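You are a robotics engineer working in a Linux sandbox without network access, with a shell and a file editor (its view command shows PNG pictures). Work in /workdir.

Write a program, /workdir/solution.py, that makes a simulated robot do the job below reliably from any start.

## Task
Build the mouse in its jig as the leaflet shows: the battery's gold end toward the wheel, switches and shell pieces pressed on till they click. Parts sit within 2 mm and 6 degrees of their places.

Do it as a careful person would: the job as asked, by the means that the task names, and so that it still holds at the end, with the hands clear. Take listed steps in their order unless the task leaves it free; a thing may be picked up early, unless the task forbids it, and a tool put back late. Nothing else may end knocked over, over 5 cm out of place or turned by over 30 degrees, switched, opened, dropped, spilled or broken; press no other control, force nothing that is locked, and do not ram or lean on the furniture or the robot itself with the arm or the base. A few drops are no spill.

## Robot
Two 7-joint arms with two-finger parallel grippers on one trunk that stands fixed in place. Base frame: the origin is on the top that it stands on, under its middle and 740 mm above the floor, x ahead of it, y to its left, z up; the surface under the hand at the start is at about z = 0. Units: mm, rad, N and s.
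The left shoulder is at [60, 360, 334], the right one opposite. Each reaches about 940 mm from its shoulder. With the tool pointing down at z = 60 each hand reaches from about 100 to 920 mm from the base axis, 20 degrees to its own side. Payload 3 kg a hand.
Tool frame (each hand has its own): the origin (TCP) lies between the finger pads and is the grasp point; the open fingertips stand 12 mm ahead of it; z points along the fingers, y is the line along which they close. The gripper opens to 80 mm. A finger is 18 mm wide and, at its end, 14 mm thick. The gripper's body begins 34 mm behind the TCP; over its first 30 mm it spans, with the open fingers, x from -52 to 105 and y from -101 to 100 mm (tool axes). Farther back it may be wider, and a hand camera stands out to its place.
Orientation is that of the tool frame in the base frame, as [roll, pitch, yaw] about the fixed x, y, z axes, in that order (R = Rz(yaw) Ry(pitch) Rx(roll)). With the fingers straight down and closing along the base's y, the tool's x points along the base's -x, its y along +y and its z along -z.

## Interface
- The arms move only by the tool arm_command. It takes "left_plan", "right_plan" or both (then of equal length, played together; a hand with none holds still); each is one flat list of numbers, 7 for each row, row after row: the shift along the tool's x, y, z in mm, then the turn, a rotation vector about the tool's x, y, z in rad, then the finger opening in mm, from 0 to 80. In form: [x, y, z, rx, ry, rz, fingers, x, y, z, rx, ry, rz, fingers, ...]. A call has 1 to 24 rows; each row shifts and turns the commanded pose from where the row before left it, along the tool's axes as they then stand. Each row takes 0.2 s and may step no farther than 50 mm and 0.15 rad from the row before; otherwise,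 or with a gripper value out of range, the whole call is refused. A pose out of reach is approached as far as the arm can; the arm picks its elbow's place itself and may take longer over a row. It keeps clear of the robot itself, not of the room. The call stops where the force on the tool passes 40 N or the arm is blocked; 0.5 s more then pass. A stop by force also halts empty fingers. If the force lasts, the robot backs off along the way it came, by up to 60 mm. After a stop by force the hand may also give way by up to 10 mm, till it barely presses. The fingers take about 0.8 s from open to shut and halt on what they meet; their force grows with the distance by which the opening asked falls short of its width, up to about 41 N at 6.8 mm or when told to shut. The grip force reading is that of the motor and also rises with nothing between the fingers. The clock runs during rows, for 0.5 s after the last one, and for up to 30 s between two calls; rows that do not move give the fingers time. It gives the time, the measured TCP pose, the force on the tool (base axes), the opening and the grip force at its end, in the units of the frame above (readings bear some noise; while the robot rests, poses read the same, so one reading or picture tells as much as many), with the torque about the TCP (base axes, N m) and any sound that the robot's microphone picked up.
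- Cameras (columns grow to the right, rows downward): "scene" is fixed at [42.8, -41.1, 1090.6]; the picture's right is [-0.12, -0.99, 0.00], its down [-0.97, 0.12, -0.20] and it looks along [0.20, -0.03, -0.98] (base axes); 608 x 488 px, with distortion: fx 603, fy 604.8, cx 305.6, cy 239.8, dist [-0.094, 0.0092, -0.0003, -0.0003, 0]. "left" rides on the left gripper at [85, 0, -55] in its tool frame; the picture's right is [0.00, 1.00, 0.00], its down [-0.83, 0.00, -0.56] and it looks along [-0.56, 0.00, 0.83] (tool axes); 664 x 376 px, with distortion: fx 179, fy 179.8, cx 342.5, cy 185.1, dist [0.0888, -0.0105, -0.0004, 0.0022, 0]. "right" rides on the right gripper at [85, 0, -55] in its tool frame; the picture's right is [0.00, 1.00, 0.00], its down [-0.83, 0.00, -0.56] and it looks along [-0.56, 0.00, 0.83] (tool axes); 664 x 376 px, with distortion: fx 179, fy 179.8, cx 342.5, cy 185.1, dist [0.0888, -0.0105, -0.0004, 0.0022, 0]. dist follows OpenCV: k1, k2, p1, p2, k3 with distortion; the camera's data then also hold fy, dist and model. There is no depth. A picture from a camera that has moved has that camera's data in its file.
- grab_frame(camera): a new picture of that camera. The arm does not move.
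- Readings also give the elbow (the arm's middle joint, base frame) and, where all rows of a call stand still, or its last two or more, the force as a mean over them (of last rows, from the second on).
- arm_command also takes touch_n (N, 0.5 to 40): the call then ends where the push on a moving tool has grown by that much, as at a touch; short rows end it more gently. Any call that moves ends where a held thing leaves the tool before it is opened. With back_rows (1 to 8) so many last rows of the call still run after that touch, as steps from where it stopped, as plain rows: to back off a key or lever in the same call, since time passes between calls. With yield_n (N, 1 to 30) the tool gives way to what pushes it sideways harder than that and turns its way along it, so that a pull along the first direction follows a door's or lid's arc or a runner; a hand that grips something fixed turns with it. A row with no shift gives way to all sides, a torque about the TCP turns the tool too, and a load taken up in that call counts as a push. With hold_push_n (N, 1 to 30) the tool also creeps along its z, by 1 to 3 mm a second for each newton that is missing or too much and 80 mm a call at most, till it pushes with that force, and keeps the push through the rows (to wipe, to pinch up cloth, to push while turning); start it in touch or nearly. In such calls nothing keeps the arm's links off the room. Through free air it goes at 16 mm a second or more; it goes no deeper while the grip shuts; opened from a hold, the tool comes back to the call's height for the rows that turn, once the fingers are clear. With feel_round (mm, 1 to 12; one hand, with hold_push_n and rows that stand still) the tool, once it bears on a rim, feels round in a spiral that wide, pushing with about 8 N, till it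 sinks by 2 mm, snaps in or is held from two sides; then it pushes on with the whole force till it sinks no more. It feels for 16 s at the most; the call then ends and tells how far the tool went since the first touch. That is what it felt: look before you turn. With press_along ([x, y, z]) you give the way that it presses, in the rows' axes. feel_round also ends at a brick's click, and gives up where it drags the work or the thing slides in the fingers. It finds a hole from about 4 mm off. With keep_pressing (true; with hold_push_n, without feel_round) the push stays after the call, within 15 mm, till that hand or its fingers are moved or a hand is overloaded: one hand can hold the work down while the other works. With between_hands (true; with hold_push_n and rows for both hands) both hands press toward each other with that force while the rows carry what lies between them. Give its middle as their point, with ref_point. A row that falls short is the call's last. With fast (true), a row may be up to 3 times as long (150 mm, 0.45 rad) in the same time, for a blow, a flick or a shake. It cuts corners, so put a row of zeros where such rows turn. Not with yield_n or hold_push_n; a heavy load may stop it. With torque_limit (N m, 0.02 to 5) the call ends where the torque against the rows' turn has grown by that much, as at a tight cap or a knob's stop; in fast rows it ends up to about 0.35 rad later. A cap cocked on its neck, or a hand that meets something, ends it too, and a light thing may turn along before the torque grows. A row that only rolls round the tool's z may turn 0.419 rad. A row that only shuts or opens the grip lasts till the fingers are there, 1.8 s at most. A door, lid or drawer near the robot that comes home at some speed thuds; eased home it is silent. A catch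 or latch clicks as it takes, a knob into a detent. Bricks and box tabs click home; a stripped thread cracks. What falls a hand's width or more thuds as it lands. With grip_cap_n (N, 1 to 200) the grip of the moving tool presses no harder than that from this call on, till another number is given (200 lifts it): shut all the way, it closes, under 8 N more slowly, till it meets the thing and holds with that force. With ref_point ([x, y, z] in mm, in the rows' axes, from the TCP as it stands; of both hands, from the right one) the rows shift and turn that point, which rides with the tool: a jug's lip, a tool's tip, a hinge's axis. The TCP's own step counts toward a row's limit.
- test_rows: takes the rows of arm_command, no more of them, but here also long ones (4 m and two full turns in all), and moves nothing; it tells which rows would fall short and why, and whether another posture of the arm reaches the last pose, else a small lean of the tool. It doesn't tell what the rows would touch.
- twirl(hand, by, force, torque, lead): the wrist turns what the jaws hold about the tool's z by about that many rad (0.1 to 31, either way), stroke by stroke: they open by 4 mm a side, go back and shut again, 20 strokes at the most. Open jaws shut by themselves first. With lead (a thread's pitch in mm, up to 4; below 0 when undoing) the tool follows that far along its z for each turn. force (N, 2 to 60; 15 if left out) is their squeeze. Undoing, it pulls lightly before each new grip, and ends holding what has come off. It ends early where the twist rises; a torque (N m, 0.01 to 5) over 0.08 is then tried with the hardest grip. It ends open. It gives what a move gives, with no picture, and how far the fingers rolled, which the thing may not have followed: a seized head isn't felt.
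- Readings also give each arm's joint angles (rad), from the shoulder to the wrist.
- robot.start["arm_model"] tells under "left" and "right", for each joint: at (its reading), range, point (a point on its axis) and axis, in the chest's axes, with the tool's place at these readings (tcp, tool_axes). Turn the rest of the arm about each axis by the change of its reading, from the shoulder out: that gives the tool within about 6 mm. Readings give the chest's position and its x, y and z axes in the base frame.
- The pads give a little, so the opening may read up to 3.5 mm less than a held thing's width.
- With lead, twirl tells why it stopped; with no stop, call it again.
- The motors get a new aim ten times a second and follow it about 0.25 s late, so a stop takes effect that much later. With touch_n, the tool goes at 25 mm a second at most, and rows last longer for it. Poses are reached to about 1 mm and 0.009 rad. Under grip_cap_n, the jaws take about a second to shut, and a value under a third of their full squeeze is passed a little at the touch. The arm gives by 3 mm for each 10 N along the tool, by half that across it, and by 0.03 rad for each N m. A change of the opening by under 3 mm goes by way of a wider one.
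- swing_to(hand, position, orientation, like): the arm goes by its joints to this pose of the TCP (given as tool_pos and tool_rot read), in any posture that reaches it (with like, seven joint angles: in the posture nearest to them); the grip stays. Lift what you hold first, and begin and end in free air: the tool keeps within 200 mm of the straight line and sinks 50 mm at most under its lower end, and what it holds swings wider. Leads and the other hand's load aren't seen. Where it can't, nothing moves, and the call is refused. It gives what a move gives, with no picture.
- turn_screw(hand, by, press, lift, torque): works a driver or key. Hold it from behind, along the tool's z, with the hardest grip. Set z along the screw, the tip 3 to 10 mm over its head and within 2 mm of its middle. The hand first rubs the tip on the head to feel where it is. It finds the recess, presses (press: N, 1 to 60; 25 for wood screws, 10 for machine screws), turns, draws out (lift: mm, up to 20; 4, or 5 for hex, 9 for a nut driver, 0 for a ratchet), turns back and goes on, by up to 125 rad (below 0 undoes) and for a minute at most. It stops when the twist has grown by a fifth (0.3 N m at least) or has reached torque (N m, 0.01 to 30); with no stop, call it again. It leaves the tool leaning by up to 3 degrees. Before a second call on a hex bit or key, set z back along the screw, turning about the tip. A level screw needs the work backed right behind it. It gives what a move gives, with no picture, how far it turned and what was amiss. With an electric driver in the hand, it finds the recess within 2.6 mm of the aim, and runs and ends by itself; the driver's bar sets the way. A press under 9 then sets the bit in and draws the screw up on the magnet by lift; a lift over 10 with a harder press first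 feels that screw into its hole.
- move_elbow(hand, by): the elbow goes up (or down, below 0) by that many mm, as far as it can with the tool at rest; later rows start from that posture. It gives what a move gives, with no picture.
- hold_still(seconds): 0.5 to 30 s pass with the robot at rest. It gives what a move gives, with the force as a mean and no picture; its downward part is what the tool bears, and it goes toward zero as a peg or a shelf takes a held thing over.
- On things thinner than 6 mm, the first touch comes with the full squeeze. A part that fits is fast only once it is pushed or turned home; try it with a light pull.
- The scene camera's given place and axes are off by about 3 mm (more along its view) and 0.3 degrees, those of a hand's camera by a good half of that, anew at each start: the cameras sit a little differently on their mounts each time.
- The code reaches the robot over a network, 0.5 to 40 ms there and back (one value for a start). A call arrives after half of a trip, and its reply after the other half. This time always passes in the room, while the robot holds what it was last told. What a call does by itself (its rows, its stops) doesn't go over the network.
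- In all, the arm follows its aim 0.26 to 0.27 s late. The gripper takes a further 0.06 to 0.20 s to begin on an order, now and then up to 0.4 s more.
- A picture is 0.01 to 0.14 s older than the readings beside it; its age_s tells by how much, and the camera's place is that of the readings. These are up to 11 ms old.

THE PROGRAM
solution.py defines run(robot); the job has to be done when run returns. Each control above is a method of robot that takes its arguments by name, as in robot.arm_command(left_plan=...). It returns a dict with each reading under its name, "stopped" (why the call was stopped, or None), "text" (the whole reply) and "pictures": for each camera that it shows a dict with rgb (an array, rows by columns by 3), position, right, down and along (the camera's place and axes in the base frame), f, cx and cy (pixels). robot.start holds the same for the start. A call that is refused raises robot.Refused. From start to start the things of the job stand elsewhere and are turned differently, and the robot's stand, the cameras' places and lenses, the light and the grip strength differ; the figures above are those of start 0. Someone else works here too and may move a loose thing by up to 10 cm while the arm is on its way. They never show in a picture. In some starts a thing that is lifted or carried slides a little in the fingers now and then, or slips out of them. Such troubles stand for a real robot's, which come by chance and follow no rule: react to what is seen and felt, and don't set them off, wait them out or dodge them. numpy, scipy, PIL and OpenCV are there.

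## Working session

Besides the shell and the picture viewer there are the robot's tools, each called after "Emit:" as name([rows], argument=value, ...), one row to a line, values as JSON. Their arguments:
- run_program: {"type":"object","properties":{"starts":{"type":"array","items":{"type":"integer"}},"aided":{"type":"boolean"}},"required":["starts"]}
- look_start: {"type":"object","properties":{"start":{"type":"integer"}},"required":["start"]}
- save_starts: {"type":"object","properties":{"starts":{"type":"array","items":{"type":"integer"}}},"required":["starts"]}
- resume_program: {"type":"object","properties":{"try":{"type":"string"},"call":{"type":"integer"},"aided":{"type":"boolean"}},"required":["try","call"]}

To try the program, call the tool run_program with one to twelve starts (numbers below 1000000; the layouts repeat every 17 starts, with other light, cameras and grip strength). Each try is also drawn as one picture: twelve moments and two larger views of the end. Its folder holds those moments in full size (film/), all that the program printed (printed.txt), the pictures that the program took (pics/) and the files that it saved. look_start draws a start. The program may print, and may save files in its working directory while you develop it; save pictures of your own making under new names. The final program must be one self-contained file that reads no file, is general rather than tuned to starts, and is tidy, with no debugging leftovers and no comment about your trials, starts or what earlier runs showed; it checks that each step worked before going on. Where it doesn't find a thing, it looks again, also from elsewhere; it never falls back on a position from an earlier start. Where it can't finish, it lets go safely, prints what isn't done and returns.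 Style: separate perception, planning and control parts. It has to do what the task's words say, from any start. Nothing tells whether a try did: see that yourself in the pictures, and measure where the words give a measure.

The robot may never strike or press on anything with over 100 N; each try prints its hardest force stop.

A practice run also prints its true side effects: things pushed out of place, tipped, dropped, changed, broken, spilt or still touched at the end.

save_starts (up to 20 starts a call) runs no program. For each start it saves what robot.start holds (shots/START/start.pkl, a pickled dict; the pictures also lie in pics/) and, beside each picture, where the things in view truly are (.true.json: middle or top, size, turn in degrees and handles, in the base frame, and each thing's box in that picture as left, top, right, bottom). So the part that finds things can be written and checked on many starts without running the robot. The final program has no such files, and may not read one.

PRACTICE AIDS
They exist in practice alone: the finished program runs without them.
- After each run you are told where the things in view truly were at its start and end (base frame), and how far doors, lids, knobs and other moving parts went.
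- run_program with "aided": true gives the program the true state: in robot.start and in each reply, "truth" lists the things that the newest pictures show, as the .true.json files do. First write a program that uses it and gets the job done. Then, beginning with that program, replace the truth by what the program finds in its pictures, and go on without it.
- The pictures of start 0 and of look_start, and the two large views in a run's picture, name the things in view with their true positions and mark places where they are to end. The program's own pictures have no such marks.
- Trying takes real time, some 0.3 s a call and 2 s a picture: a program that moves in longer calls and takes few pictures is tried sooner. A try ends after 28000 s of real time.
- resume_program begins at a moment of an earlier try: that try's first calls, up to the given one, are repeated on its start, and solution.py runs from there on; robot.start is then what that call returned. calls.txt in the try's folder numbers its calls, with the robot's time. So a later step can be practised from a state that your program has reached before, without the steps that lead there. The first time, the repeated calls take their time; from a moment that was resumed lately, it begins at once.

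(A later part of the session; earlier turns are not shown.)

```bash
cd /workdir && cat src/00_head.py src/10_mesh.py src/15_parts.py
```

```text
"""Builds the wireless mouse in its jig with a two-armed robot."""

import contextlib
import functools
import itertools
from dataclasses import astuple, dataclass, field, replace

import cv2
import numpy as np
from scipy import ndimage
from scipy.optimize import least_squares
from scipy.spatial import ConvexHull, cKDTree
from scipy.spatial.transform import Rotation


# =============================================================================
# GEOMETRY (millimetres and radians; a pose is a 4 x 4 matrix)
# =============================================================================

X, Y, Z = np.eye(3)
DOWN = np.diag([-1.0, 1.0, -1.0])


def unit(v):
    v = np.asarray(v, float)
    return v / np.maximum(np.linalg.norm(v, axis=-1, keepdims=True), 1e-12)


def turn(vector):
    return Rotation.from_rotvec(vector).as_matrix()


def turn_vector(matrix):
    return Rotation.from_matrix(matrix).as_rotvec()


def pose(rotation=None, position=(0, 0, 0)):
    result = np.eye(4)
    if rotation is not None:
        result[:3, :3] = rotation
    result[:3, 3] = position
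    return result


def inverse(p):
    return pose(p[:3, :3].T, -p[:3, :3].T @ p[:3, 3])


def apply(p, points):
    return np.asarray(points, float) @ p[:3, :3].T + p[:3, 3]


def apply_each(poses, points):
    return points @ poses[:, :3, :3].transpose(0, 2, 1) + poses[:, None, :3, 3]


def shifted(p, shift):
    result = np.array(p)
    result[..., :3, 3] += shift
    return result


def turned_about(p, vector, point):
    rotation = turn(vector)
    return pose(rotation, point - rotation @ point) @ p


def difference(a, b):
    """The shift and the turn that lead from pose b to pose a, in the common axes."""
    return a[:3, 3] - b[:3, 3], turn_vector(a[:3, :3] @ b[:3, :3].T)


def halfway(a, b):
    shift, twist = difference(a, b)
    return pose(turn(twist / 2) @ b[:3, :3], b[:3, 3] + shift / 2)


def separation(a, b):
    return tuple(float(np.linalg.norm(d)) for d in difference(a, b))


def tool_axes(along, closing):
    along = unit(along)
    closing = unit(closing - along * np.dot(closing, along))
    return np.column_stack([np.cross(closing, along), closing, along])


def box_distance(points, low, high):
    """Signed distance to a box whose edges follow the axes."""
    d = np.maximum(np.asarray(low) - points, points - np.asarray(high))
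    return np.linalg.norm(np.maximum(d, 0), axis=-1) + np.minimum(d.max(axis=-1), 0)


def segment_distance(points, a, b):
    a, b = np.asarray(a, float), np.asarray(b, float)
    share = np.clip((points - a) @ (b - a) / np.dot(b - a, b - a), 0, 1)
    return np.linalg.norm(points - a - share[..., None] * (b - a), axis=-1)
def loft(rings, colour, hollow=False):
    """A solid through a series of closed outlines: (vertices, triangles, colour)."""
    rings = np.array(rings, float)
    count, size = rings.shape[:2]
    index = np.arange(count * size).reshape(count, size)
    lower, upper = (index, np.roll(index, -1, 0)) if hollow else (index[:-1], index[1:])
    quads = [np.stack([lower, np.roll(lower, -1, 1), np.roll(upper, -1, 1), upper], -1).reshape(-1, 4)]
    if not hollow:
        i = np.arange(size // 2 - 1)
        cap = np.stack([i, i + 1, size - 2 - i, size - 1 - i], -1)
        quads += [cap[:, ::-1], cap + index[-1, 0]]
    quads, vertices = np.concatenate(quads), rings.reshape(-1, 3)
    triangles = np.r_[quads[:, :3], quads[:, [0, 2, 3]]]
    if np.linalg.det(vertices[triangles]).sum() < 0:
        triangles = triangles[:, ::-1]
    return vertices, triangles, colour


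def rectangle(x, y, width, length):
    return np.array([(-1, -1), (1, -1), (1, 1), (-1, 1)]) * (width / 2, length / 2) + (x, y)


def circle(x, y, radius, sides=20):
    angles = np.arange(sides) * 2 * np.pi / sides
    return np.c_[x + radius * np.cos(angles), y + radius * np.sin(angles)]


def prism(outline, low, high, colour, axis=2):
    return loft([np.insert(np.array(outline, float), axis, level, 1) for level in (low, high)], colour)


def tube(outer, inner, low, high, colour):
    walls = (outer, low), (outer, high), (inner, high), (inner, low)
    return loft([np.insert(outline, 2, level, 1) for outline, level in walls], colour, hollow=True)


def socket(x, y, width, length, wall, low, high, colour):
    return tube(rectangle(x, y, width + 2 * wall, length + 2 * wall), rectangle(x, y, width, length), low, high, colour)


class Shape:
    """A rigid thing made of solids, with what is needed to draw it and to keep clear of it."""

    def __init__(self, solids):
        starts = np.cumsum([0] + [len(vertices) for vertices, _, _ in solids])
        self.vertices = np.concatenate([vertices for vertices, _, _ in solids])
        self.triangles = np.concatenate([solid[1] + start for solid, start in zip(solids, starts)])
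        self.colours = np.concatenate([np.full(len(triangles), colour) for _, triangles, colour in solids])
        a, b, c = self.vertices[self.triangles.T]
        self.areas = np.linalg.norm(np.cross(b - a, c - a), axis=1) / 2
        self.normals = unit(np.cross(b - a, c - a))
        self.levels = (self.normals * a).sum(1)
        self.centre = (self.vertices.min(0) + self.vertices.max(0)) / 2
        self.radius = np.linalg.norm(self.vertices - self.centre, axis=1).max()

    def edges(self):
        """The ends of each edge, the two triangles that meet there, and whether it is sharp."""
        ends = np.sort(self.triangles[:, [[0, 1], [1, 2], [2, 0]]].reshape(-1, 2), 1)
        order = np.lexsort(ends.T)
        faces = (order // 3).reshape(-1, 2)
        bend = (self.normals[faces[:, 0]] * self.normals[faces[:, 1]]).sum(1)
        bent = bend < 1 - 1e-7
        return ends[order[::2]][bent], faces[bent], bend[bent] < 0.8

    def skin(self):
        """Points all over the surface, about a millimetre apart."""
        points = []
        for corners in self.vertices[self.triangles]:
            steps = int(np.linalg.norm(corners - np.roll(corners, 1, 0), axis=1).max()) + 1
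            i, j = np.tril_indices(steps + 1)
            points.append(np.c_[steps - i, i - j, j] @ corners / steps)
        points = np.concatenate([self.vertices] + points)
        return points[np.unique(np.round(points), axis=0, return_index=True)[1]]

    def rests(self):
        """The directions that point up when the thing lies still on a table."""
        corners = self.vertices[self.triangles]
        volumes = np.linalg.det(corners)
        faces = ConvexHull(self.vertices - volumes @ corners.sum(1) / (4 * volumes.sum())).equations
        ups = -faces[np.argsort(-faces[:, 3].round(3), kind="stable"), :3]
        return [up for i, up in enumerate(ups) if (ups[:i] @ up < 0.93).all()]
# =============================================================================
# MODELS: the parts, the work board and the hand
# (mouse frame: origin on the board under the base's middle, y toward the nose, z up)
# =============================================================================

DARK, GREY, STEEL, GREEN, RED, ORANGE, TEAL, BLUE, GOLD, CREAM, CLEAR, BROWN = range(12)
RIM = 8.0
FLOOR = 2.6
DECK = 9.0
PLATE = 1.7
SOCKET_TOP = 13.9


def block(x, y, width, length, low, high, colour):
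    return prism(rectangle(x, y, width, length), low, high, colour)


def squircle(angles, power):
    c, s = np.cos(angles), np.sin(angles)
    radius = (np.abs(c) ** power + np.abs(s) ** power) ** (-1 / power)
    return radius * c, radius * s


def shell(start, size, powers, slope, squareness, cut=None):
    """Rings round a piece of the mouse's dome, from y = start to its tip; with `cut`, only beyond that x."""
    skins = []
    for width, length, height in (size, size - np.sign(size) * (1.7, 2.1, 2.1)):
        way = np.linspace(0, 1, 12)[:, None] ** 1.2 * np.arccos(((cut or 1.5) * 1.01 / width) ** (powers[1] / 2))
        share, half = np.sin(way) ** (2 / powers[0]), width * np.cos(way) ** (2 / powers[1])
        rise = height * (1 - share ** powers[2]) ** (1 / powers[3]) * (1 + slope * share)
        power = squareness[0] + (squareness[1] - squareness[0]) * share
        arc = np.arctan2((1 - (cut / half) ** power) ** (1 / power), cut / half) if cut else np.pi
        x, z = squircle(np.linspace(0, 1, 9 if cut else 17) * arc, power)
        skins.append(np.dstack([half * x, np.broadcast_to(start + length * share, x.shape), RIM + rise * z]))
    return np.concatenate([skins[0], skins[1][:, ::-1]], 1)


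def shell_post(x, y, length, top, colour):
    inner, outer = x - np.sign(x) * 1.9, x + np.sign(x) * 1.9
    profile = [(inner, 2.7), (outer, 2.7), (outer, top - 4.5), (inner, top)]
    return prism(profile, y - length / 2, y + length / 2, colour, 1)


def wheel_forks(x, y, low, colour):
    solids = []
    for side in (-5.6, 5.6):
        solids.append(block(x + side, y, 3.1, 10, max(low, 0), low + 13, colour))
        for end in (-1, 1):
            prong = np.array([(1.7, 13), (5, 13), (5, 17.3), (2.9, 17.3)]) * (end, 1) + (y, low)
            solids.append(prism(prong, x + side - 1.55, x + side + 1.55, colour, 0))
    return solids


PIN_RADIUS = 3.9
PINS = np.insert([(0, 60.8), (0, -60.8), (31.6, 31.05), (-31.6, 31.05), (28.05, -36.3), (-28.05, -36.3)], 2, 5.4, 1)


def base_shape():
    angles = np.arange(56) * 2 * np.pi / 56
    x, y = squircle(angles, np.where(angles < np.pi, 3.24, 1.87))
    outer, inner = (np.c_[(28 - wall) * x, (np.where(y > 0, 57.6, 54.6) - wall) * y - 1.6] for wall in (0, 2))
    solids = [prism(inner, 0, FLOOR, DARK), tube(outer, inner, 0, RIM, DARK),
              socket(0, 10.8, 19.5, 13.4, 0.9, FLOOR, 4.5, DARK), socket(0, -24.1, 15.6, 51.4, 1.1, FLOOR, 11.5, DARK),
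              socket(0, 49.4, 5.5, 3.5, 1.3, FLOOR, 11.9, DARK),
              block(0, -9.5, 6.8, 1.5, FLOOR, 2.7, STEEL), block(0, -9.5, 1.5, 6.8, FLOOR, 2.7, STEEL),
              block(0, -41.6, 4.8, 1.6, FLOOR, 2.7, STEEL),
              block(0, 1.9, 8.2, 1.1, FLOOR, 13, STEEL), block(0, -49.9, 6.1, 1.1, FLOOR, 13, STEEL)]
    for side in (-1, 1):
        solids += [socket(side * 19.5, 14.5, 4.6, 10.6, 1.5, FLOOR, SOCKET_TOP, DARK),
                   socket(side * 19, -5, 4.6, 6.6, 1.5, FLOOR, SOCKET_TOP, DARK),
                   tube(circle(side * 17, -24, 7.2), circle(side * 17, -24, 6), FLOOR, 7.1, DARK),
                   prism(circle(side * 18, 27.6, 2.9, 12), FLOOR, DECK, DARK),
                   prism(circle(side * 18, 27.6, 1.4, 12), DECK, 12.9, DARK),
                   prism(circle(side * 11, 41.9, 2.3, 12), FLOOR, DECK, DARK),
                   block(side * 12, 12, 1.4, 9.8, FLOOR, DECK, DARK)]
    return Shape(solids)


def board_shape():
    wing = np.array([(22, 23.1), (22, 34.7), (17.1, 46)])
    solids = [prism(np.r_[wing, wing[::-1] * (-1, 1)], 0, PLATE, GREEN),
              tube(rectangle(0, 14.3, 26, 17.6), rectangle(0, 11.4, 13.1, 6.1), 0, PLATE, GREEN),
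              socket(0, 18, 6.6, 2.6, 1.3, PLATE, 10.1, DARK)]
    for side in (-1, 1):
        solids += [socket(side * 12.1, 37, 6.8, 13.6, 1.2, PLATE, 4.1, DARK),
                   block(side * 10.5, 11.6, 4.8, 7.1, PLATE, 2.1, DARK),
                   prism(circle(side * 18, 27.6, 1.8, 12), -0.05, PLATE + 0.05, DARK)]
    return Shape(solids + wheel_forks(0, 34, PLATE, STEEL))


def button_shape(side):
    rings = shell(4.95, np.array([27.85, 51.4, 31.1]), (3.04, 3.11, 2.65, 2.61), -0.1, (3.0, 1.65), cut=5.2)
    return Shape([loft(rings * (side, 1, 1), CREAM), shell_post(side * 19.5, 14.5, 10, 31, CREAM)])


def cover_shape():
    rings = shell(4.5, np.array([27.8, -60.6, 31.5]), (2.7, 2.13, 2.17, 2.6), 0.135, (3.17, 2.76))
    return Shape([loft(rings, TEAL)] + [shell_post(x, -5, 6, 32, TEAL) for x in (-19, 19)])


def nose_shape():
    share = np.linspace(0, 1, 7)
    bow = 55.5 + 0.4 * share - 2.7 * share ** 4
    outer = np.c_[bow - 5.8 * share ** 2, RIM + 19.1 * share]
    inner = np.c_[bow - 2 - 3.9 * share ** 2, RIM + 17.2 * share]
    return Shape([prism(np.r_[outer, inner[::-1]], -4.7, 4.7, DARK, 0), block(0, 49.4, 4.9, 2.9, 2.8, 21.5, DARK)])


def spins(axis, count):
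    return [pose(turn(axis * 2 * np.pi * i / count)) for i in range(count)]


@dataclass
class Hold:
    """A point between the pads, the span between them, a cost, and how far from straight above the fingers may come."""
    point: tuple
    span: tuple
    cost: float = 0.0
    swing: float = np.pi


@dataclass(eq=False)
class Kind:
    """A kind of part. Its clarity is the share of its edges that usually shows in a picture."""
    name: str
    clarity: float
    shape: Shape
    holds: list
    symmetries: list = field(default_factory=lambda: [np.eye(4)])
    round_about: np.ndarray = None
    mirrors: float = 0.1
    rests: list = field(default_factory=list)

    def colours(self):
        """The colours that make up a good share of the surface."""
        areas = np.bincount(self.shape.colours, self.shape.areas)
        return np.flatnonzero(areas > (0.35 if self.round_about is not None else 0.99) * areas.max())


def button_kind(name, side):
    holds = [Hold((side * 18.8, 14.5, 10), 10 * Y), Hold((side * 19.4, 14.5, 7.5), 10 * Y),
             Hold((side * 19.5, 14.5, 3.5), 10 * Y),
             Hold((side * 16, 22, 22.5), (side * 21.9, 0, -28.9), 2.5),
             Hold((side * 16, 30.5, 13), (side * -21, 51, 0), 0, 0.8),
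             Hold((side * 17, 30.5, 13), (side * -13, 53, 0), 0.2, 0.8)]
    return Kind(name, 0.62, button_shape(side), holds, rests=[unit((side * -0.94, -0.14, -0.305))])


BASE = Kind("base", 0.3, base_shape(), [])
LENS = Kind(
    "lens", 0.45, Shape([block(0, 0, 18, 12, 0, 3.8, CLEAR), block(0, 0, 12, 4.8, 3.8, 15, CLEAR)]),
    [Hold((0, 0, 14), 5 * Y), Hold((0, 0, 14.6), 12 * X, 0.6),
     Hold((0, 0, 2), 12 * Y, 0.5), Hold((0, 0, 2), 18 * X, 0.5)],
    symmetries=spins(Z, 2))
CIRCUIT = Kind(
    "circuit board", 0.4, board_shape(),
    [Hold((0, 34, 12), 14 * X), Hold((0, 34, 14), 10 * Y, 0.4),
     Hold((0, 29, 1), 44 * X, 0.5), Hold((0, 13, 1), 26 * X, 0.6), Hold((0, 26, 1), 40 * Y, 0.5)])
SWITCH = Kind(
    "switch", 0.55, Shape([block(0, 0, 5.9, 12.7, 0, 8.7, RED), block(0, 0, 2.7, 2, 8.7, 9.5, CREAM)]),
    [Hold((0, 0, 6.6), 13 * Y), Hold((0, 0, 6.6), 6 * X), Hold((0, 0, 2), 13 * Y, 0.2), Hold((0, 4, 4.4), 6 * X, 0.3),
     Hold((0, 0, 8.1), 13 * Y, 1.2), Hold((0, 0, 0.2), 13 * Y, 0.5), Hold((0, 4, 0.2), 6 * X, 0.5)],
    symmetries=spins(Z, 2))
WHEEL = Kind(
    "wheel", 0.4, Shape([prism(circle(0, 0, 11.6, 28), -3.5, 3.5, DARK, 0),
                         prism(circle(0, 0, 8.7), -3.6, 3.6, GREY, 0), prism(circle(0, 0, 1.4, 12), -7, 7, GREY, 0)]),
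    [Hold((0, 0, 7.5), 7 * X), Hold((0, 0, 0), 23 * Y, 0.5)],
    symmetries=[a @ b for a in spins(X, 12) for b in spins(Z, 2)], round_about=X, mirrors=0.45)
BATTERY = Kind(
    "battery", 0.62, Shape([prism(circle(0, 0, 7), -24.2, 9.7, BLUE, 1), prism(circle(0, 0, 7), 9.7, 24.3, GOLD, 1),
                            prism(circle(0, 0, 2.4, 12), 24.3, 25.8, STEEL, 1)]),
    [Hold((0, 0, 0), 14 * X), Hold((0, -13, 0), 14 * X, 0.4), Hold((0, 13, 0), 14 * X, 0.4)],
    symmetries=spins(Y, 24), round_about=Y)
WEIGHT = Kind(
    "weight", 0.4, Shape([prism(circle(0, 0, 5.45), -6.9, 6.9, STEEL)]),
    [Hold((0, 0, 5.4), 11 * X), Hold((0, 0, 0), 11 * X)],
    symmetries=[a @ b for a in spins(Z, 12) for b in spins(X, 2)], round_about=Z, mirrors=0.7)
KEY = Kind(
    "speed key", 0.62, Shape([block(0, 0, 5.8, 2.1, 0, 25, ORANGE),
                              prism([(3, 24.3), (3, 26.4), (-13, 27.9), (-13, 25.8)], -4.5, 4.5, ORANGE, 0)]),
    [Hold((0, 0, 5), 2 * Y), Hold((0, 0, 12), 2 * Y), Hold((0, 0, 5), 6 * X, 0.3),
     Hold((0, -5, 26.1), 9 * X), Hold((0, -5, 26.1), (0, 16, -1.5), 0.4)])
NOSE = Kind(
    "nose strip", 0.4, nose_shape(),
    [Hold((0, 54.1, 10), 9 * X, 0.1), Hold((0, 53, 17), 9 * X), Hold((0, 50, 23), 9 * X, 0.1)], mirrors=0.35)
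LEFT_BUTTON, RIGHT_BUTTON = button_kind("left button", -1), button_kind("right button", 1)
COVER = Kind(
    "palm cover", 0.57, cover_shape(),
    [Hold((0, -4, 13), 56 * X), Hold((-19, -5, 6), 6 * Y, 0.3), Hold((19, -5, 6), 6 * Y, 0.3)])
SHELLS = LEFT_BUTTON, RIGHT_BUTTON, COVER
STEMMED = KEY, NOSE, *SHELLS
KINDS = LENS, CIRCUIT, SWITCH, WHEEL, BATTERY, WEIGHT, *STEMMED


@dataclass(eq=False)
class Step:
    """A part's place in the mouse.

    Its foot meets the seat's rim `lead` above the place and is safely in below `gate`; from `drop` it may be let go.
    `doubt` is how far to feel for the seat across and along the mouse. To spare its neighbours, it is brought
    down `berth` behind its place and goes in turned by `cant`, and the fingers keep a further `margin` from them.
    Drawing it back by `tuck` frees its front end from what it may rest on.
    """
    kind: Kind
    place: tuple
    foot: tuple
    lead: float
    gate: float
    drop: float = 0.0
    clicks: bool = False
    doubt: tuple = (2, 2)
    berth: float = 0.0
    cant: tuple = (0, 0, 0)
    margin: float = 0.0
    tuck: float = 0.0


STEPS = [Step(LENS, (0, 11.2, FLOOR), (0, 0, 0), 2, 1.1, 0.5),
         Step(CIRCUIT, (0, 0, DECK), (0, 22, 0), 8.5, 2.5),
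         Step(SWITCH, (-12.1, 37, DECK + PLATE), (0, 0, 0), 2.4, 1, clicks=True),
         Step(SWITCH, (12.1, 37, DECK + PLATE), (0, 0, 0), 2.4, 1, clicks=True),
         Step(WHEEL, (0, 34, DECK + 15.6), (0, 0, -6), 14, 8, doubt=(2.5, 0.5)),
         Step(BATTERY, (0, -25.3, FLOOR + 7), (0, 0, 0), 11, 7, 5.2, doubt=(0.3, 2), tuck=2),
         Step(WEIGHT, (-17, -24, FLOOR + 6.6), (0, 0, -6.9), 4.8, 3.3, 2.6),
         Step(WEIGHT, (17, -24, FLOOR + 6.6), (0, 0, -6.9), 4.8, 3.3, 2.6),
         Step(KEY, (0, 18, DECK + PLATE), (0, 0, 0), 8.4, 5.5, clicks=True),
         Step(NOSE, (0, 0, 0), (0, 49.4, 2.8), 9.1, 6.5, clicks=True),
         Step(LEFT_BUTTON, (0, 0, 0), (-19.5, 14.5, 2.7), 11.3, 8.6, 8, clicks=True, cant=(0.09, 0, 0.02), margin=1.6),
         Step(RIGHT_BUTTON, (0, 0, 0), (19.5, 14.5, 2.7), 11.3, 8.6, 8, clicks=True, cant=(0.09, 0, -0.02), margin=1.6),
         Step(COVER, (0, 0, 0), (0, -5, 2.7), 11.3, 9, clicks=True, berth=3)]

BOARD_LOW, BOARD_HIGH = np.array([-400, -110, -12]), np.array([400, 210, 0])
BOARD_RIM = Shape([block(x, y, 20, 2, -12, -0.5, BROWN) for x in range(-390, 400, 20) for y in (-109, 209)]
                  + [block(x, y, 2, 20, -12, -0.5, BROWN) for x in (-399, 399) for y in range(-100, 210, 20)])
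LEAFLET_FOOT = pose(turn(Z * np.pi / 2), (0, 226, -12))
LEAFLET_TOP = 268.0
WHEEL_STAND = pose(None, (-85, 5, 14.1))
HOLDERS = Shape([block(x, y, width, length, 0, height, GREY) for xs, ys, width, length, height in (
    ((-110, 110), (75,), 7, 13, 11.1), ((-117.2, 117.2), (80.3,), 4, 4, 5.4), ((-106.4, 106.4), (112.1,), 4, 4, 5.4),
    ((-244, -206), (40,), 7, 9, 11.1), ((-241.1, -208.9), (-1.9,), 4, 4, 5.4), ((-161, -139), (5,), 6, 44, 8.1),
    ((-185, -140), (-60,), 12.1, 19, 2.7), ((78.6, 97.3), (-53, -17), 3.2, 5.8, 7), ((150,), (5,), 8, 6, 11.1),
    ((150,), (10.7,), 4, 4, 5.4), ((210,), (5,), 9, 5, 6.7)) for x in xs for y in ys]
    + wheel_forks(-85, 5, -0.3, GREY) + [prism(circle(x, y, 3.75), 0, 5.9, GREY) for x, y, _ in PINS])
```

```bash
cd /workdir && cat src/20_view.py src/24_fit.py
```

```text
# =============================================================================
# PERCEPTION: cameras, drawing shapes, and fitting them to pictures
# =============================================================================

def stated_pose(data):
    axes = np.column_stack([data["right"], data["down"], data["along"]])
    return pose(Rotation.from_matrix(axes).as_matrix(), data["position"])


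COLOUR_AXES = np.float32([(0.33, 0.34, 0.33), (1, -1, 0), (0.5, 0.5, -1)])
BOARD_TINT = np.float32([0.165, 0.265])
TABLE_SHINE = 0.5
# Each colour's tint, and the least and most brightness that it has beside the work board's.
PALETTE = {DARK: (0, -0.035, -9, 0.15), GREY: (0.01, 0.01, -1, 1), STEEL: (0.02, 0, -1, 9),
           GREEN: (-0.52, 0.07, -9, 0.6), RED: (0.8, 0.45, -9, 9), ORANGE: (0.5, 0.85, -9, 9),
           TEAL: (-0.65, -0.36, -9, 9), BLUE: (-0.34, -0.67, -9, 9), GOLD: (0.225, 0.85, -9, 9),
           CREAM: (0.015, 0.015, -0.6, 9), CLEAR: (-0.07, -0.1, -0.35, 9), BROWN: (*BOARD_TINT, -0.6, 0.6)}


def tones(rgb):
    """Brightness, red against green and yellow against blue, all as logarithms."""
    return np.log(np.maximum(rgb, 0) + 12) @ COLOUR_AXES.T


def ramp(values, zero, one):
    return np.clip((values - zero) / (one - zero), 0, 1)


def resemblance(tone, colour):
    """How well (0 to 1) tones suit a colour, in light, shade or gloss."""
    tint, (darkest, brightest) = np.float32(PALETTE[colour][:2]), PALETTE[colour][2:]
    depth = np.linalg.norm(tint)
    share = np.clip(tone[..., 1:] @ tint / depth ** 2, 0.5 if depth > 0.3 else 1, 1.6)
    spread = 0.05 + 0.13 * share * depth
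    hue = ramp(np.linalg.norm(tone[..., 1:] - share[..., None] * tint, axis=-1), 2.5 * spread, spread)
    light = ramp(tone[..., 0], darkest - 0.3, darkest) * ramp(tone[..., 0], brightest + 0.3, brightest)
    return (hue * light).astype(np.float32)


class Picture:
    """A camera's picture with the camera's pose (x right, y down, z along its view)."""

    def __init__(self, data, at):
        self.pose = at
        self.rgb = np.asarray(data["rgb"], np.float32)
        self.focal = np.array([data["f"], data.get("fy", data["f"])])
        self.middle = np.array([data["cx"], data["cy"]])
        self.distortion = data.get("dist", np.zeros(5))
        self.hands = data.get("hands", {})
        self.open = np.ones(self.rgb.shape[:2], np.float32)

    def cast(self):
        """The brightness of the work board and the tint of the grey table in this picture."""
        tone = tones(cv2.resize(self.rgb, None, fx=0.2, fy=0.2, interpolation=cv2.INTER_AREA)).reshape(-1, 3)
        tints = lattice(0.02, 0.25, 0.35, 0)[:, :2] + (0, 0.07)
        grey, brown = (cKDTree(tone[:, 1:]).query_ball_point(tints + tint, 0.045, return_length=True)
                       for tint in (0, BOARD_TINT))
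        guesses = np.r_[tone - (0, *BOARD_TINT), tone - (TABLE_SHINE, 0, 0)]
        trust, cast = np.repeat([1, 0.05], len(tone)), np.r_[4.7, tints[(grey * (brown + 20)).argmax()]]
        for spread in (0.06, 0.05, 0.04, 0.03):
            weights = trust * np.exp(-np.square((guesses - cast) / (0.6, spread, spread)).sum(1)) + 1e-9
            cast = weights @ guesses / weights.sum()
        return np.float32(cast)

    def project(self, points):
        local = apply(inverse(self.pose), points)
        x, y = np.moveaxis(local[..., :2] / np.maximum(local[..., 2:], 1), -1, 0)
        k1, k2, p1, p2, k3 = self.distortion
        r2 = np.minimum(x * x + y * y, 5)
        gain = 1 + r2 * (k1 + r2 * (k2 + r2 * k3))
        skew = 2 * np.clip(p1 * y + p2 * x, -0.1, 0.1)
        return np.stack([x * (gain + skew) + p2 * r2, y * (gain + skew) + p1 * r2], -1) * self.focal + self.middle

    def sample(self, grid):
        """The colours seen toward a grid of points, and where they are seen at all."""
        pixels = np.clip(self.project(grid), -9, 9999).astype(np.float32)
        return (cv2.remap(self.rgb, pixels, None, cv2.INTER_CUBIC, borderMode=cv2.BORDER_REPLICATE),
                cv2.remap(self.open, pixels, None, cv2.INTER_LINEAR) > 0.99)


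def spread_out(counts):
    """For runs of the given lengths: each element's run, and its place in that run."""
    run = np.repeat(np.arange(len(counts)), counts)
    return run, np.arange(len(run)) - (np.cumsum(counts) - counts)[run]


def lookup(image, pixels):
    pixels = np.asarray(pixels, np.float32)
    flat = pixels.reshape(len(pixels), -1, 2)
    values = cv2.remap(image, flat, None, cv2.INTER_LINEAR) if len(flat) else np.zeros(0)
    return values.reshape(pixels.shape[:-1] + image.shape[2:])


@dataclass
class Outline:
    """Points on the visible edges of a shape, in the shape's frame and in a view."""
    points: np.ndarray
    pixels: np.ndarray
    across: np.ndarray
    lengths: np.ndarray
    outer: np.ndarray
    crease: np.ndarray
    ends: np.ndarray
    shares: np.ndarray
    faces: np.ndarray


class Lens:
    """An ideal camera that looks from `position` straight at `target`."""

    def __init__(self, position, target, radius, scale, right=X):
        along = unit(target - position)
        self.pose = pose(tool_axes(along, np.cross(along, right)), position)
        self.scale, self.size = scale, int(2 * radius * scale) + 1
        self.focal = scale * np.linalg.norm(target - position)
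        self.middle = (self.size - 1) / 2
        self.cover = np.zeros(self.size ** 2, np.int64)

    def pixels(self, local):
        return local[..., :2] / np.maximum(local[..., 2:], 1) * self.focal + self.middle

    def project(self, points):
        return self.pixels(apply(inverse(self.pose), points))

    def depths(self, shape, at):
        """For each pixel, the nearness of the shape (high bits) and the number of its triangle plus one."""
        relative = inverse(self.pose) @ at
        local, normals = apply(relative, shape.vertices), shape.normals @ relative[:3, :3].T
        levels = shape.levels + normals @ relative[:3, 3]
        front = np.flatnonzero((levels < -1e-3) & (local[shape.triangles, 2].min(1) > 5))
        corners = self.pixels(local)[shape.triangles[front]]
        corners = np.take_along_axis(corners, np.argsort(corners[..., 1], 1)[..., None], 1)
        top, bottom = np.clip(np.ceil(corners[:, ::2, 1]), 0, self.size).astype(int).T
        run, row = spread_out(bottom - top)
        row += top[run]
        a, b, c = corners[run].transpose(1, 2, 0)

        def crossing(p, q):
            return p[0] + (q[0] - p[0]) * (row - p[1]) / np.maximum(q[1] - p[1], 1e-9)

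        sides = np.sort([crossing(a, c), np.where(row < b[1], crossing(a, b), crossing(b, c))], 0)
        left, right = np.clip(np.ceil(sides), 0, self.size).astype(int)
        face = front[run]
        slope = normals[face] / levels[face, None] * (1e9 / self.focal)
        first = slope[:, 0] * (left - self.middle) + slope[:, 1] * (row - self.middle) + slope[:, 2] * self.focal
        span, column = spread_out(right - left)
        nearness = (first[span] + slope[span, 0] * column).astype(np.int64)
        result = np.zeros(self.size ** 2, np.int64)
        np.maximum.at(result, (row * self.size + left)[span] + column, nearness << 16 | face[span] + 1)
        return result

    def hide_behind(self, shape, at):
        self.cover = np.maximum(self.cover, self.depths(shape, at) >> 16 << 16)

    def draw(self, shape, at):
        """The number of the shape's triangle seen in each pixel, or -1."""
        return ((np.maximum(self.cover, self.depths(shape, at)) & 0xFFFF) - 1).reshape(self.size, self.size)

    def outline(self, shape, at, spacing=0.7):
        faces = self.draw(shape, at)
        relative = inverse(self.pose) @ at
        ends, pairs, sharp = shape.edges
        facing = (shape.normals @ inverse(relative)[:3, 3] > shape.levels)[pairs].sum(1)
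        shown = (facing == 1) | (sharp & (facing == 2))
        ends, slack = ends[shown], np.where(sharp[shown], 0.35, 1.3)
        tips = self.pixels(apply(relative, shape.vertices))[ends]
        along = tips[:, 1] - tips[:, 0]
        lengths = np.minimum(np.linalg.norm(along, axis=1) / self.scale, 150)
        counts = np.ceil(lengths / spacing).astype(int)
        edge, place = spread_out(counts)
        shares = ((place + 0.5) / counts[edge])[:, None]
        points = shape.vertices[ends[edge, 0]] * (1 - shares) + shape.vertices[ends[edge, 1]] * shares
        pixels = self.pixels(apply(relative, points))
        across = unit(along[edge, ::-1] * (1, -1))
        beside = np.clip(np.round(pixels + np.array([-1.1, 1.1])[:, None, None] * across), 0, self.size - 1)
        seen = faces[beside[..., 1].astype(int), beside[..., 0].astype(int)]
        touching = (seen >= 0) & (np.abs((shape.normals[seen] * points).sum(-1) - shape.levels[seen]) < slack[edge])
        crease = touching.all(0) & (shape.colours[seen[0]] == shape.colours[seen[1]])
        flat = crease & ((shape.normals[seen[0]] * shape.normals[seen[1]]).sum(1) > 0.85)
        keep = touching.any(0) & ~flat & (np.abs(pixels - self.middle).max(1) < self.middle - 2)
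        across[seen[0] < 0] *= -1
        steps = lengths / np.maximum(counts, 1)
        columns = points, pixels, across, steps[edge], (seen < 0).any(0), crease, ends[edge], shares
        return Outline(*(column[keep] for column in columns), faces)


def edge_measures(gx, gy, cosine, sine):
    """The strength (0 to 1) of an edge across a direction, and how truly it lies across that."""
    normal = np.sqrt(np.square(gx * cosine + gy * sine) @ np.ones(3, np.float32))
    askew = np.square(gx * sine - gy * cosine) @ np.ones(3, np.float32)
    return normal / (normal + 0.04), normal ** 2 / (normal ** 2 + 4 * askew + 1e-9)


class View(Lens):
    """The part of a picture round one point, free of distortion, with its colour gradients.

    `glow` is how much of the work board's tint things may take on from the light that it throws back.
    """

    def __init__(self, picture, target, radius, frame=np.eye(4), glow=0.0):
        camera = inverse(frame) @ picture.pose
        depth = max(apply(inverse(camera), target)[2], 20)
        self.sharpness = picture.focal[0] / depth
        super().__init__(camera[:3, 3], target, radius, np.clip(1.5 * self.sharpness, 2.0, 5.0), camera[:3, 0])
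        steps = (np.arange(self.size) - self.middle) / self.scale
        grid = np.dstack([*np.meshgrid(steps, steps), np.full((self.size, self.size), self.focal / self.scale)])
        self.rgb, seen = picture.sample(apply(frame @ self.pose, grid))
        self.seen = cv2.erode(seen.astype(np.float32), np.ones((5, 5)))
        grain = self.scale / self.sharpness
        channels = cv2.GaussianBlur(self.rgb @ COLOUR_AXES.T, (0, 0), 0.5 * grain)
        light = cv2.GaussianBlur(channels[..., 0], (0, 0), 5 * grain) + 25
        gain = (self.seen * grain / light)[..., None]
        self.gradient = [cv2.Scharr(channels, -1, *order, scale=1 / 32) * gain for order in ((1, 0), (0, 1))]
        self.inset = 1.2 * grain
        self.tone = tones(cv2.GaussianBlur(self.rgb, (0, 0), 0.5 * grain)) - picture.cast
        self.tints, self.resemblances = [np.float32([0, *share * BOARD_TINT]) for share in {0, glow / 2, glow}], {}

    def resemblance(self, colour):
        if colour not in self.resemblances:
            self.resemblances[colour] = np.max([resemblance(self.tone - tint, colour) for tint in self.tints], 0)
        return self.resemblances[colour]

    def blind(self):
        """Where the middle of the view is hidden or outside the picture."""
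        return (self.seen < 0.5) | ((self.cover >> 16).reshape(self.seen.shape) > 1e9 * self.scale / self.focal)

    def likeness(self, kind):
        return np.maximum(np.max([self.resemblance(c) for c in np.unique(kind.shape.colours)], 0), kind.mirrors)

    def edge_strength(self, outline, offsets):
        """How strong an edge (0 to 1) runs parallel to the outline at these offsets (mm) across it."""
        across = outline.across[:, None].astype(np.float32)
        pixels = outline.pixels[:, None] + across * (offsets[:, None] * self.scale)
        return edge_measures(*(lookup(g, pixels) for g in self.gradient), across[..., :1], across[..., 1:])

    def match(self, outline, reach):
        """For each outline point: how far off (mm) the likeliest edge within reach lies, and its weight."""
        reach = max(reach, 1.3 / self.sharpness)
        count = int(np.ceil(reach * self.scale * 1.5))
        offsets = np.linspace(-reach, reach, 2 * count + 1)
        strength, parallel = self.edge_strength(outline, offsets)
        before, middle, after = strength[:, :-2], strength[:, 1:-1], strength[:, 2:]
        merit = (middle >= before) * (middle > after) * middle ** 2 * parallel[:, 1:-1]
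        best = np.arange(len(merit)), (merit * np.exp(-1.2 * (offsets[1:-1] / reach) ** 2)).argmax(1)
        nudge = (after[best] - before[best]) / np.maximum(2 * (2 * middle[best] - before[best] - after[best]), 1e-6)
        weights = merit[best] * outline.lengths * np.where(outline.crease, 0.5, 1)
        return offsets[1:-1][best[1]] + np.clip(nudge, -0.5, 0.5) * reach / count, weights
def sphere_points(count):
    z = np.linspace(1, -1, 2 * count + 1)[1::2]
    angles = np.arange(count) * np.pi * (3 - np.sqrt(5))
    return np.c_[np.sqrt(1 - z * z) * np.cos(angles), np.sqrt(1 - z * z) * np.sin(angles), z]


ASPECTS = sphere_points(260)
EDGE_DIRECTIONS = 16
CHANCE = 0.08
GLOW = 0.5


@functools.cache
def template(shape, aspect, count=72):
    """Points spread over the edges that show from one side, the edges' directions there, and their length."""
    side = ASPECTS[aspect]
    lens = Lens(shape.centre + 115 * side, shape.centre, 1.2 * shape.radius + 2, 3.0, np.cross(side, Z + 0.01))
    outline = lens.outline(shape, np.eye(4))
    total = np.cumsum(outline.lengths * np.where(outline.crease, 0.4, 1))
    chosen = np.searchsorted(total, (np.arange(count) + 0.5) * total[-1] / count)
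    tangents = unit(np.diff(shape.vertices[outline.ends[chosen]], axis=1)[:, 0])
    sense = ((tangents @ lens.pose[:3, :2])[:, ::-1] * (1, -1) * outline.across[chosen]).sum(1)
    return outline.points[chosen], tangents * np.where(sense < 0, -1, 1)[:, None], total[-1]


def edge_maps(view, kind, slack):
    """For each outward direction, how well an edge of the part would suit each pixel."""
    angles = np.arange(EDGE_DIRECTIONS) * 2 * np.pi / EDGE_DIRECTIONS
    likeness, (gx, gy), maps = view.likeness(kind), view.gradient, []
    disc = cv2.getStructuringElement(cv2.MORPH_ELLIPSE, (2 * max(1, round(slack * view.scale)) + 1,) * 2)
    for c, s in zip(np.cos(angles).tolist(), np.sin(angles).tolist()):
        strength, parallel = edge_measures(gx, gy, c, s)
        inside = cv2.warpAffine(likeness, np.array([(1, 0, c * view.inset), (0, 1, s * view.inset)]), likeness.shape)
        merit = cv2.blur(cv2.dilate(strength * parallel * inside, disc), (3, 3))
        maps.append(np.where(view.blind, 2 * CHANCE, merit))
    return np.array(maps, np.float32)


def search(kind, views, poses, shifts, slack, keep):
    """The few best among all the poses, each tried with all the shifts."""
    shape, poses = kind.shape, np.asarray(poses)
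    centres = poses[:, :3, :3] @ shape.centre + poses[:, :3, 3]
    scores = np.zeros((len(poses), len(shifts)), np.float32)
    for view in views:
        offsets = np.round(view.project(centres.mean(0) + shifts) - view.project(centres.mean(0))).astype(np.int32)
        border = int(np.abs(offsets).max()) + 1
        maps = np.pad(edge_maps(view, kind, slack), ((0, 0), (border, border), (border, border)),
                      constant_values=CHANCE)
        size = maps.shape[1]
        aspects = (np.einsum("ni,nij->nj", view.pose[:3, 3] - centres, poses[:, :3, :3]) @ ASPECTS.T).argmax(1)
        for aspect in np.unique(aspects):
            points, tangents, length = template(shape, aspect)
            group = np.flatnonzero(aspects == aspect)
            pixels, further = (view.project(apply_each(poses[group], p)) for p in (points, points + 0.1 * tangents))
            outward = np.arctan2(*np.moveaxis((further - pixels) * (-1, 1), -1, 0))
            layers = np.round(outward * EDGE_DIRECTIONS / (2 * np.pi)).astype(int) % EDGE_DIRECTIONS
            places = (np.clip(np.round(pixels), 0, view.size - 1).astype(int) + border) @ (1, size) + layers * size ** 2
            for i, place in zip(group, places):
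                scores[i] += length * (maps.take(place[:, None] + offsets @ (1, size)).mean(0) - 2 * CHANCE)
    found = []
    for i in np.argsort(-scores.max(1))[:12 * keep]:
        at = shifted(poses[i], shifts[scores[i].argmax()])
        if len(found) < keep and not any(mismatch(kind, at, other) < 2.5 * slack for other in found):
            found.append(at)
    return found


def twin_nearest(kind, at, target):
    """Of the poses that look like `at`, the one nearest to the target."""
    twins = at @ np.array(kind.symmetries)
    at = twins[np.einsum("nij,ij->n", twins[:, :3, :3], target[:3, :3]).argmax()]
    if kind.round_about is not None:
        at = at @ pose(turn(kind.round_about * turn_vector(at[:3, :3].T @ target[:3, :3])))
    return at


def mismatch(kind, a, b):
    """How far apart the part's farthest points are in two poses."""
    vertices = kind.shape.vertices
    return np.linalg.norm(apply(twin_nearest(kind, a, b), vertices) - apply(b, vertices), axis=1).max()


LOOSE = np.array([5, 5, 5, 0.3, 0.3, 0.3])
TIGHT = LOOSE / 25
RESTING = LOOSE * (1, 1, 0.04, 0.01, 0.01, 1)
SLIDING = np.array([1, 1, 0.01, 1e-4, 1e-4, 0.03])


def refine(shape, views, at, reaches=(1.5, 1.0, 0.7, 0.5, 0.5), leeway=LOOSE, expected=None):
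    """Moves the pose till the shape's edges lie on those in the views; `leeway` ties it to the expected pose."""
    expected = at if expected is None else expected
    for reach in reaches:
        centre = apply(at, shape.centre)
        stiffness = np.diag(0.05 / np.square(leeway))
        pull = stiffness @ np.r_[apply(expected, shape.centre) - centre, difference(expected, at)[1]]
        for view in views:
            outline = view.outline(shape, at)
            if not len(outline.points):
                continue
            misses, weights = view.match(outline, reach)
            weights = weights / (1 + (misses / (0.4 * reach)) ** 2) * min(view.sharpness / 2, 1) ** 2
            points = apply(at, outline.points)
            local = apply(inverse(view.pose), points)
            normals = np.c_[outline.across, -(outline.across * local[:, :2]).sum(1) / local[:, 2]]
            normals = normals * (view.focal / view.scale / local[:, 2:]) @ view.pose[:3, :3].T
            jacobian = np.c_[normals, np.cross(points - centre, normals)]
            stiffness += jacobian.T @ (jacobian * weights[:, None])
            pull += jacobian.T @ (weights * misses)
        step = np.linalg.solve(stiffness, pull)
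        at = shifted(turned_about(at, step[3:], centre), step[:3])
    return at


@dataclass(eq=False)
class Find:
    """A part's pose as seen. `evidence` grows with the edges that it explains; `quality` is near 1 for a true one."""
    kind: Kind
    pose: np.ndarray
    evidence: float = 0.0
    quality: float = 0.0
    sure: bool = False
    steady: bool = False
    misses: int = 0

    @property
    def centre(self):
        return apply(self.pose, self.kind.shape.centre)

    @property
    def marks(self):
        return apply(self.pose, thinned(self.kind.shape.skin, self.kind.shape.radius / 1.5))


def drift(a, b, camera):
    """How far apart two finds of one part look to a camera."""
    rays = [unit(apply(find.pose, find.kind.shape.vertices) - camera[:3, 3]) for find in (a, b)]
    return np.linalg.norm(rays[0] - rays[1], axis=1).mean() * np.linalg.norm(a.centre - camera[:3, 3])


def judge(kind, views, at):
    evidence = length = 0
    for view in views:
        outline = view.outline(kind.shape, at)
        if not len(outline.points):
            continue
        likeness = view.likeness(kind)
        strength, parallel = view.edge_strength(outline, np.array([-0.25, 0, 0.25]))
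        inside = lookup(likeness, outline.pixels - outline.across * view.inset)
        weights = outline.lengths * np.where(outline.crease, 0.4, 1) * lookup(view.seen, outline.pixels)
        evidence += weights @ ((strength * parallel).max(1) * inside - CHANCE)
        colours = np.r_[kind.shape.colours, -1][outline.faces]
        for colour in np.unique(kind.shape.colours):
            body = cv2.erode(np.float32(colours == colour), np.ones((5, 5))) * view.seen
            evidence -= 0.1 * (1 - kind.mirrors) ** 2 * (body * (1 - view.resemblance(colour))).sum() / view.scale ** 2
        length += weights.sum()
    return Find(kind, at, evidence / len(views), evidence / (length + 10) / kind.clarity)


def best_fit(kind, views, guesses, leeway=LOOSE, expected=None):
    finds = [judge(kind, views, refine(kind.shape, views, at, (1.6, 1.0, 0.7), leeway)) for at in guesses]
    finds = sorted(finds, key=lambda find: -find.evidence)[:2]
    finds = [judge(kind, views, refine(kind.shape, views, find.pose, (1.0, 0.7, 0.5, 0.5), leeway, expected))
             for find in finds]
    return max(finds, key=lambda find: find.evidence)


def views_of(pictures, centre, radius, holder=None, things=()):
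    """Views of a point, given in the base frame or in the holder's tool frame, with what hides it."""
    views = []
    for picture in pictures:
        frame = picture.hands[holder][1] if holder else np.eye(4)
        view = View(picture, centre, radius, frame, GLOW if holder else 0)
        for shape, at in [*((hand_shape(opening), at) for opening, at in picture.hands.values()), *things]:
            view.hide_behind(shape, inverse(frame) @ at)
        views.append(view)
    return views


def lattice(step, *reaches):
    """Points within an ellipsoid round the origin."""
    axes = [np.arange(-int(reach / step), int(reach / step) + 1) * step for reach in reaches]
    points = np.stack(np.meshgrid(*axes), -1).reshape(-1, 3)
    return points[np.linalg.norm(points / np.maximum(reaches, 1e-6), axis=1) < 1.05]


def distinct_ups(kind, ups):
    """Leaves out the directions that the part's symmetry makes alike."""
    kept = []
    for up in ups:
        if kind.round_about is not None:
            along = up @ kind.round_about
            up = along * kind.round_about + np.sqrt(max(1 - along ** 2, 0)) * (X if kind.round_about[2] else Z)
        if all((np.array(kind.symmetries)[:, :3, :3] @ up @ other).max() < 0.99 for other in kept):
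            kept.append(up)
    return kept


def lying(kind, up, heading, ground):
    """The pose in which the part rests over a point on the ground, with its direction `up` pointing up."""
    rotation = turn(Z * heading) @ tool_axes(up, Y if abs(up[1]) < 0.9 else X).T
    lowest = (kind.shape.vertices @ up).min()
    return pose(rotation, ground - rotation @ kind.shape.centre * (1, 1, 0) - lowest * Z)


def find_lying(kind, pictures, ground, reach, things, any_way=False):
    """The part's pose near a point on the ground: at rest there, or else leaning in any way."""
    views = views_of(pictures, ground + Z * 0.45 * kind.shape.radius, 1.25 * kind.shape.radius + reach, things=things)
    slack = max(0.6, kind.shape.radius / 25)
    ups = distinct_ups(kind, ASPECTS if any_way else kind.rests + kind.shape.rests)
    poses = [lying(kind, up, heading, ground) for up in ups for heading in np.arange(0, 2 * np.pi, np.pi / 20)]
    shifts = lattice(1.6 * slack, reach, reach, 0)
    if any_way:
        shifts = lattice(2 * slack, reach, reach, 9)
        shifts = shifts[shifts[:, 2] > -3]
    return best_fit(kind, views, search(kind, views, poses, shifts, slack, 14 if any_way else 6),
                    LOOSE if any_way else LOOSE * (1, 1, 0.1, 0.3, 0.3, 1))


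def find_near(kind, pictures, expected, things, holder=None, reach=(4, 4, 4), sway=(0.2, 0.2, 0.2), leeway=LOOSE,
              fine=False):
    """The part's pose near the expected one, in the base frame or in the holder's tool frame."""
    centre = apply(expected, kind.shape.centre)
    views = views_of(pictures, centre, 1.15 * kind.shape.radius + max(reach), holder, things)
    slack, twist_step = (0.7, 0.015) if fine else (max(0.6, kind.shape.radius / 30), 0.1)
    poses = [turned_about(expected, twist, centre) for twist in lattice(twist_step, *sway)]
    guesses = search(kind, views, poses, lattice(1.6 * slack, *reach), slack, 4)
    find = best_fit(kind, views, [expected] + guesses, leeway, expected)
    find.pose = twin_nearest(kind, find.pose, expected)
    return find
```

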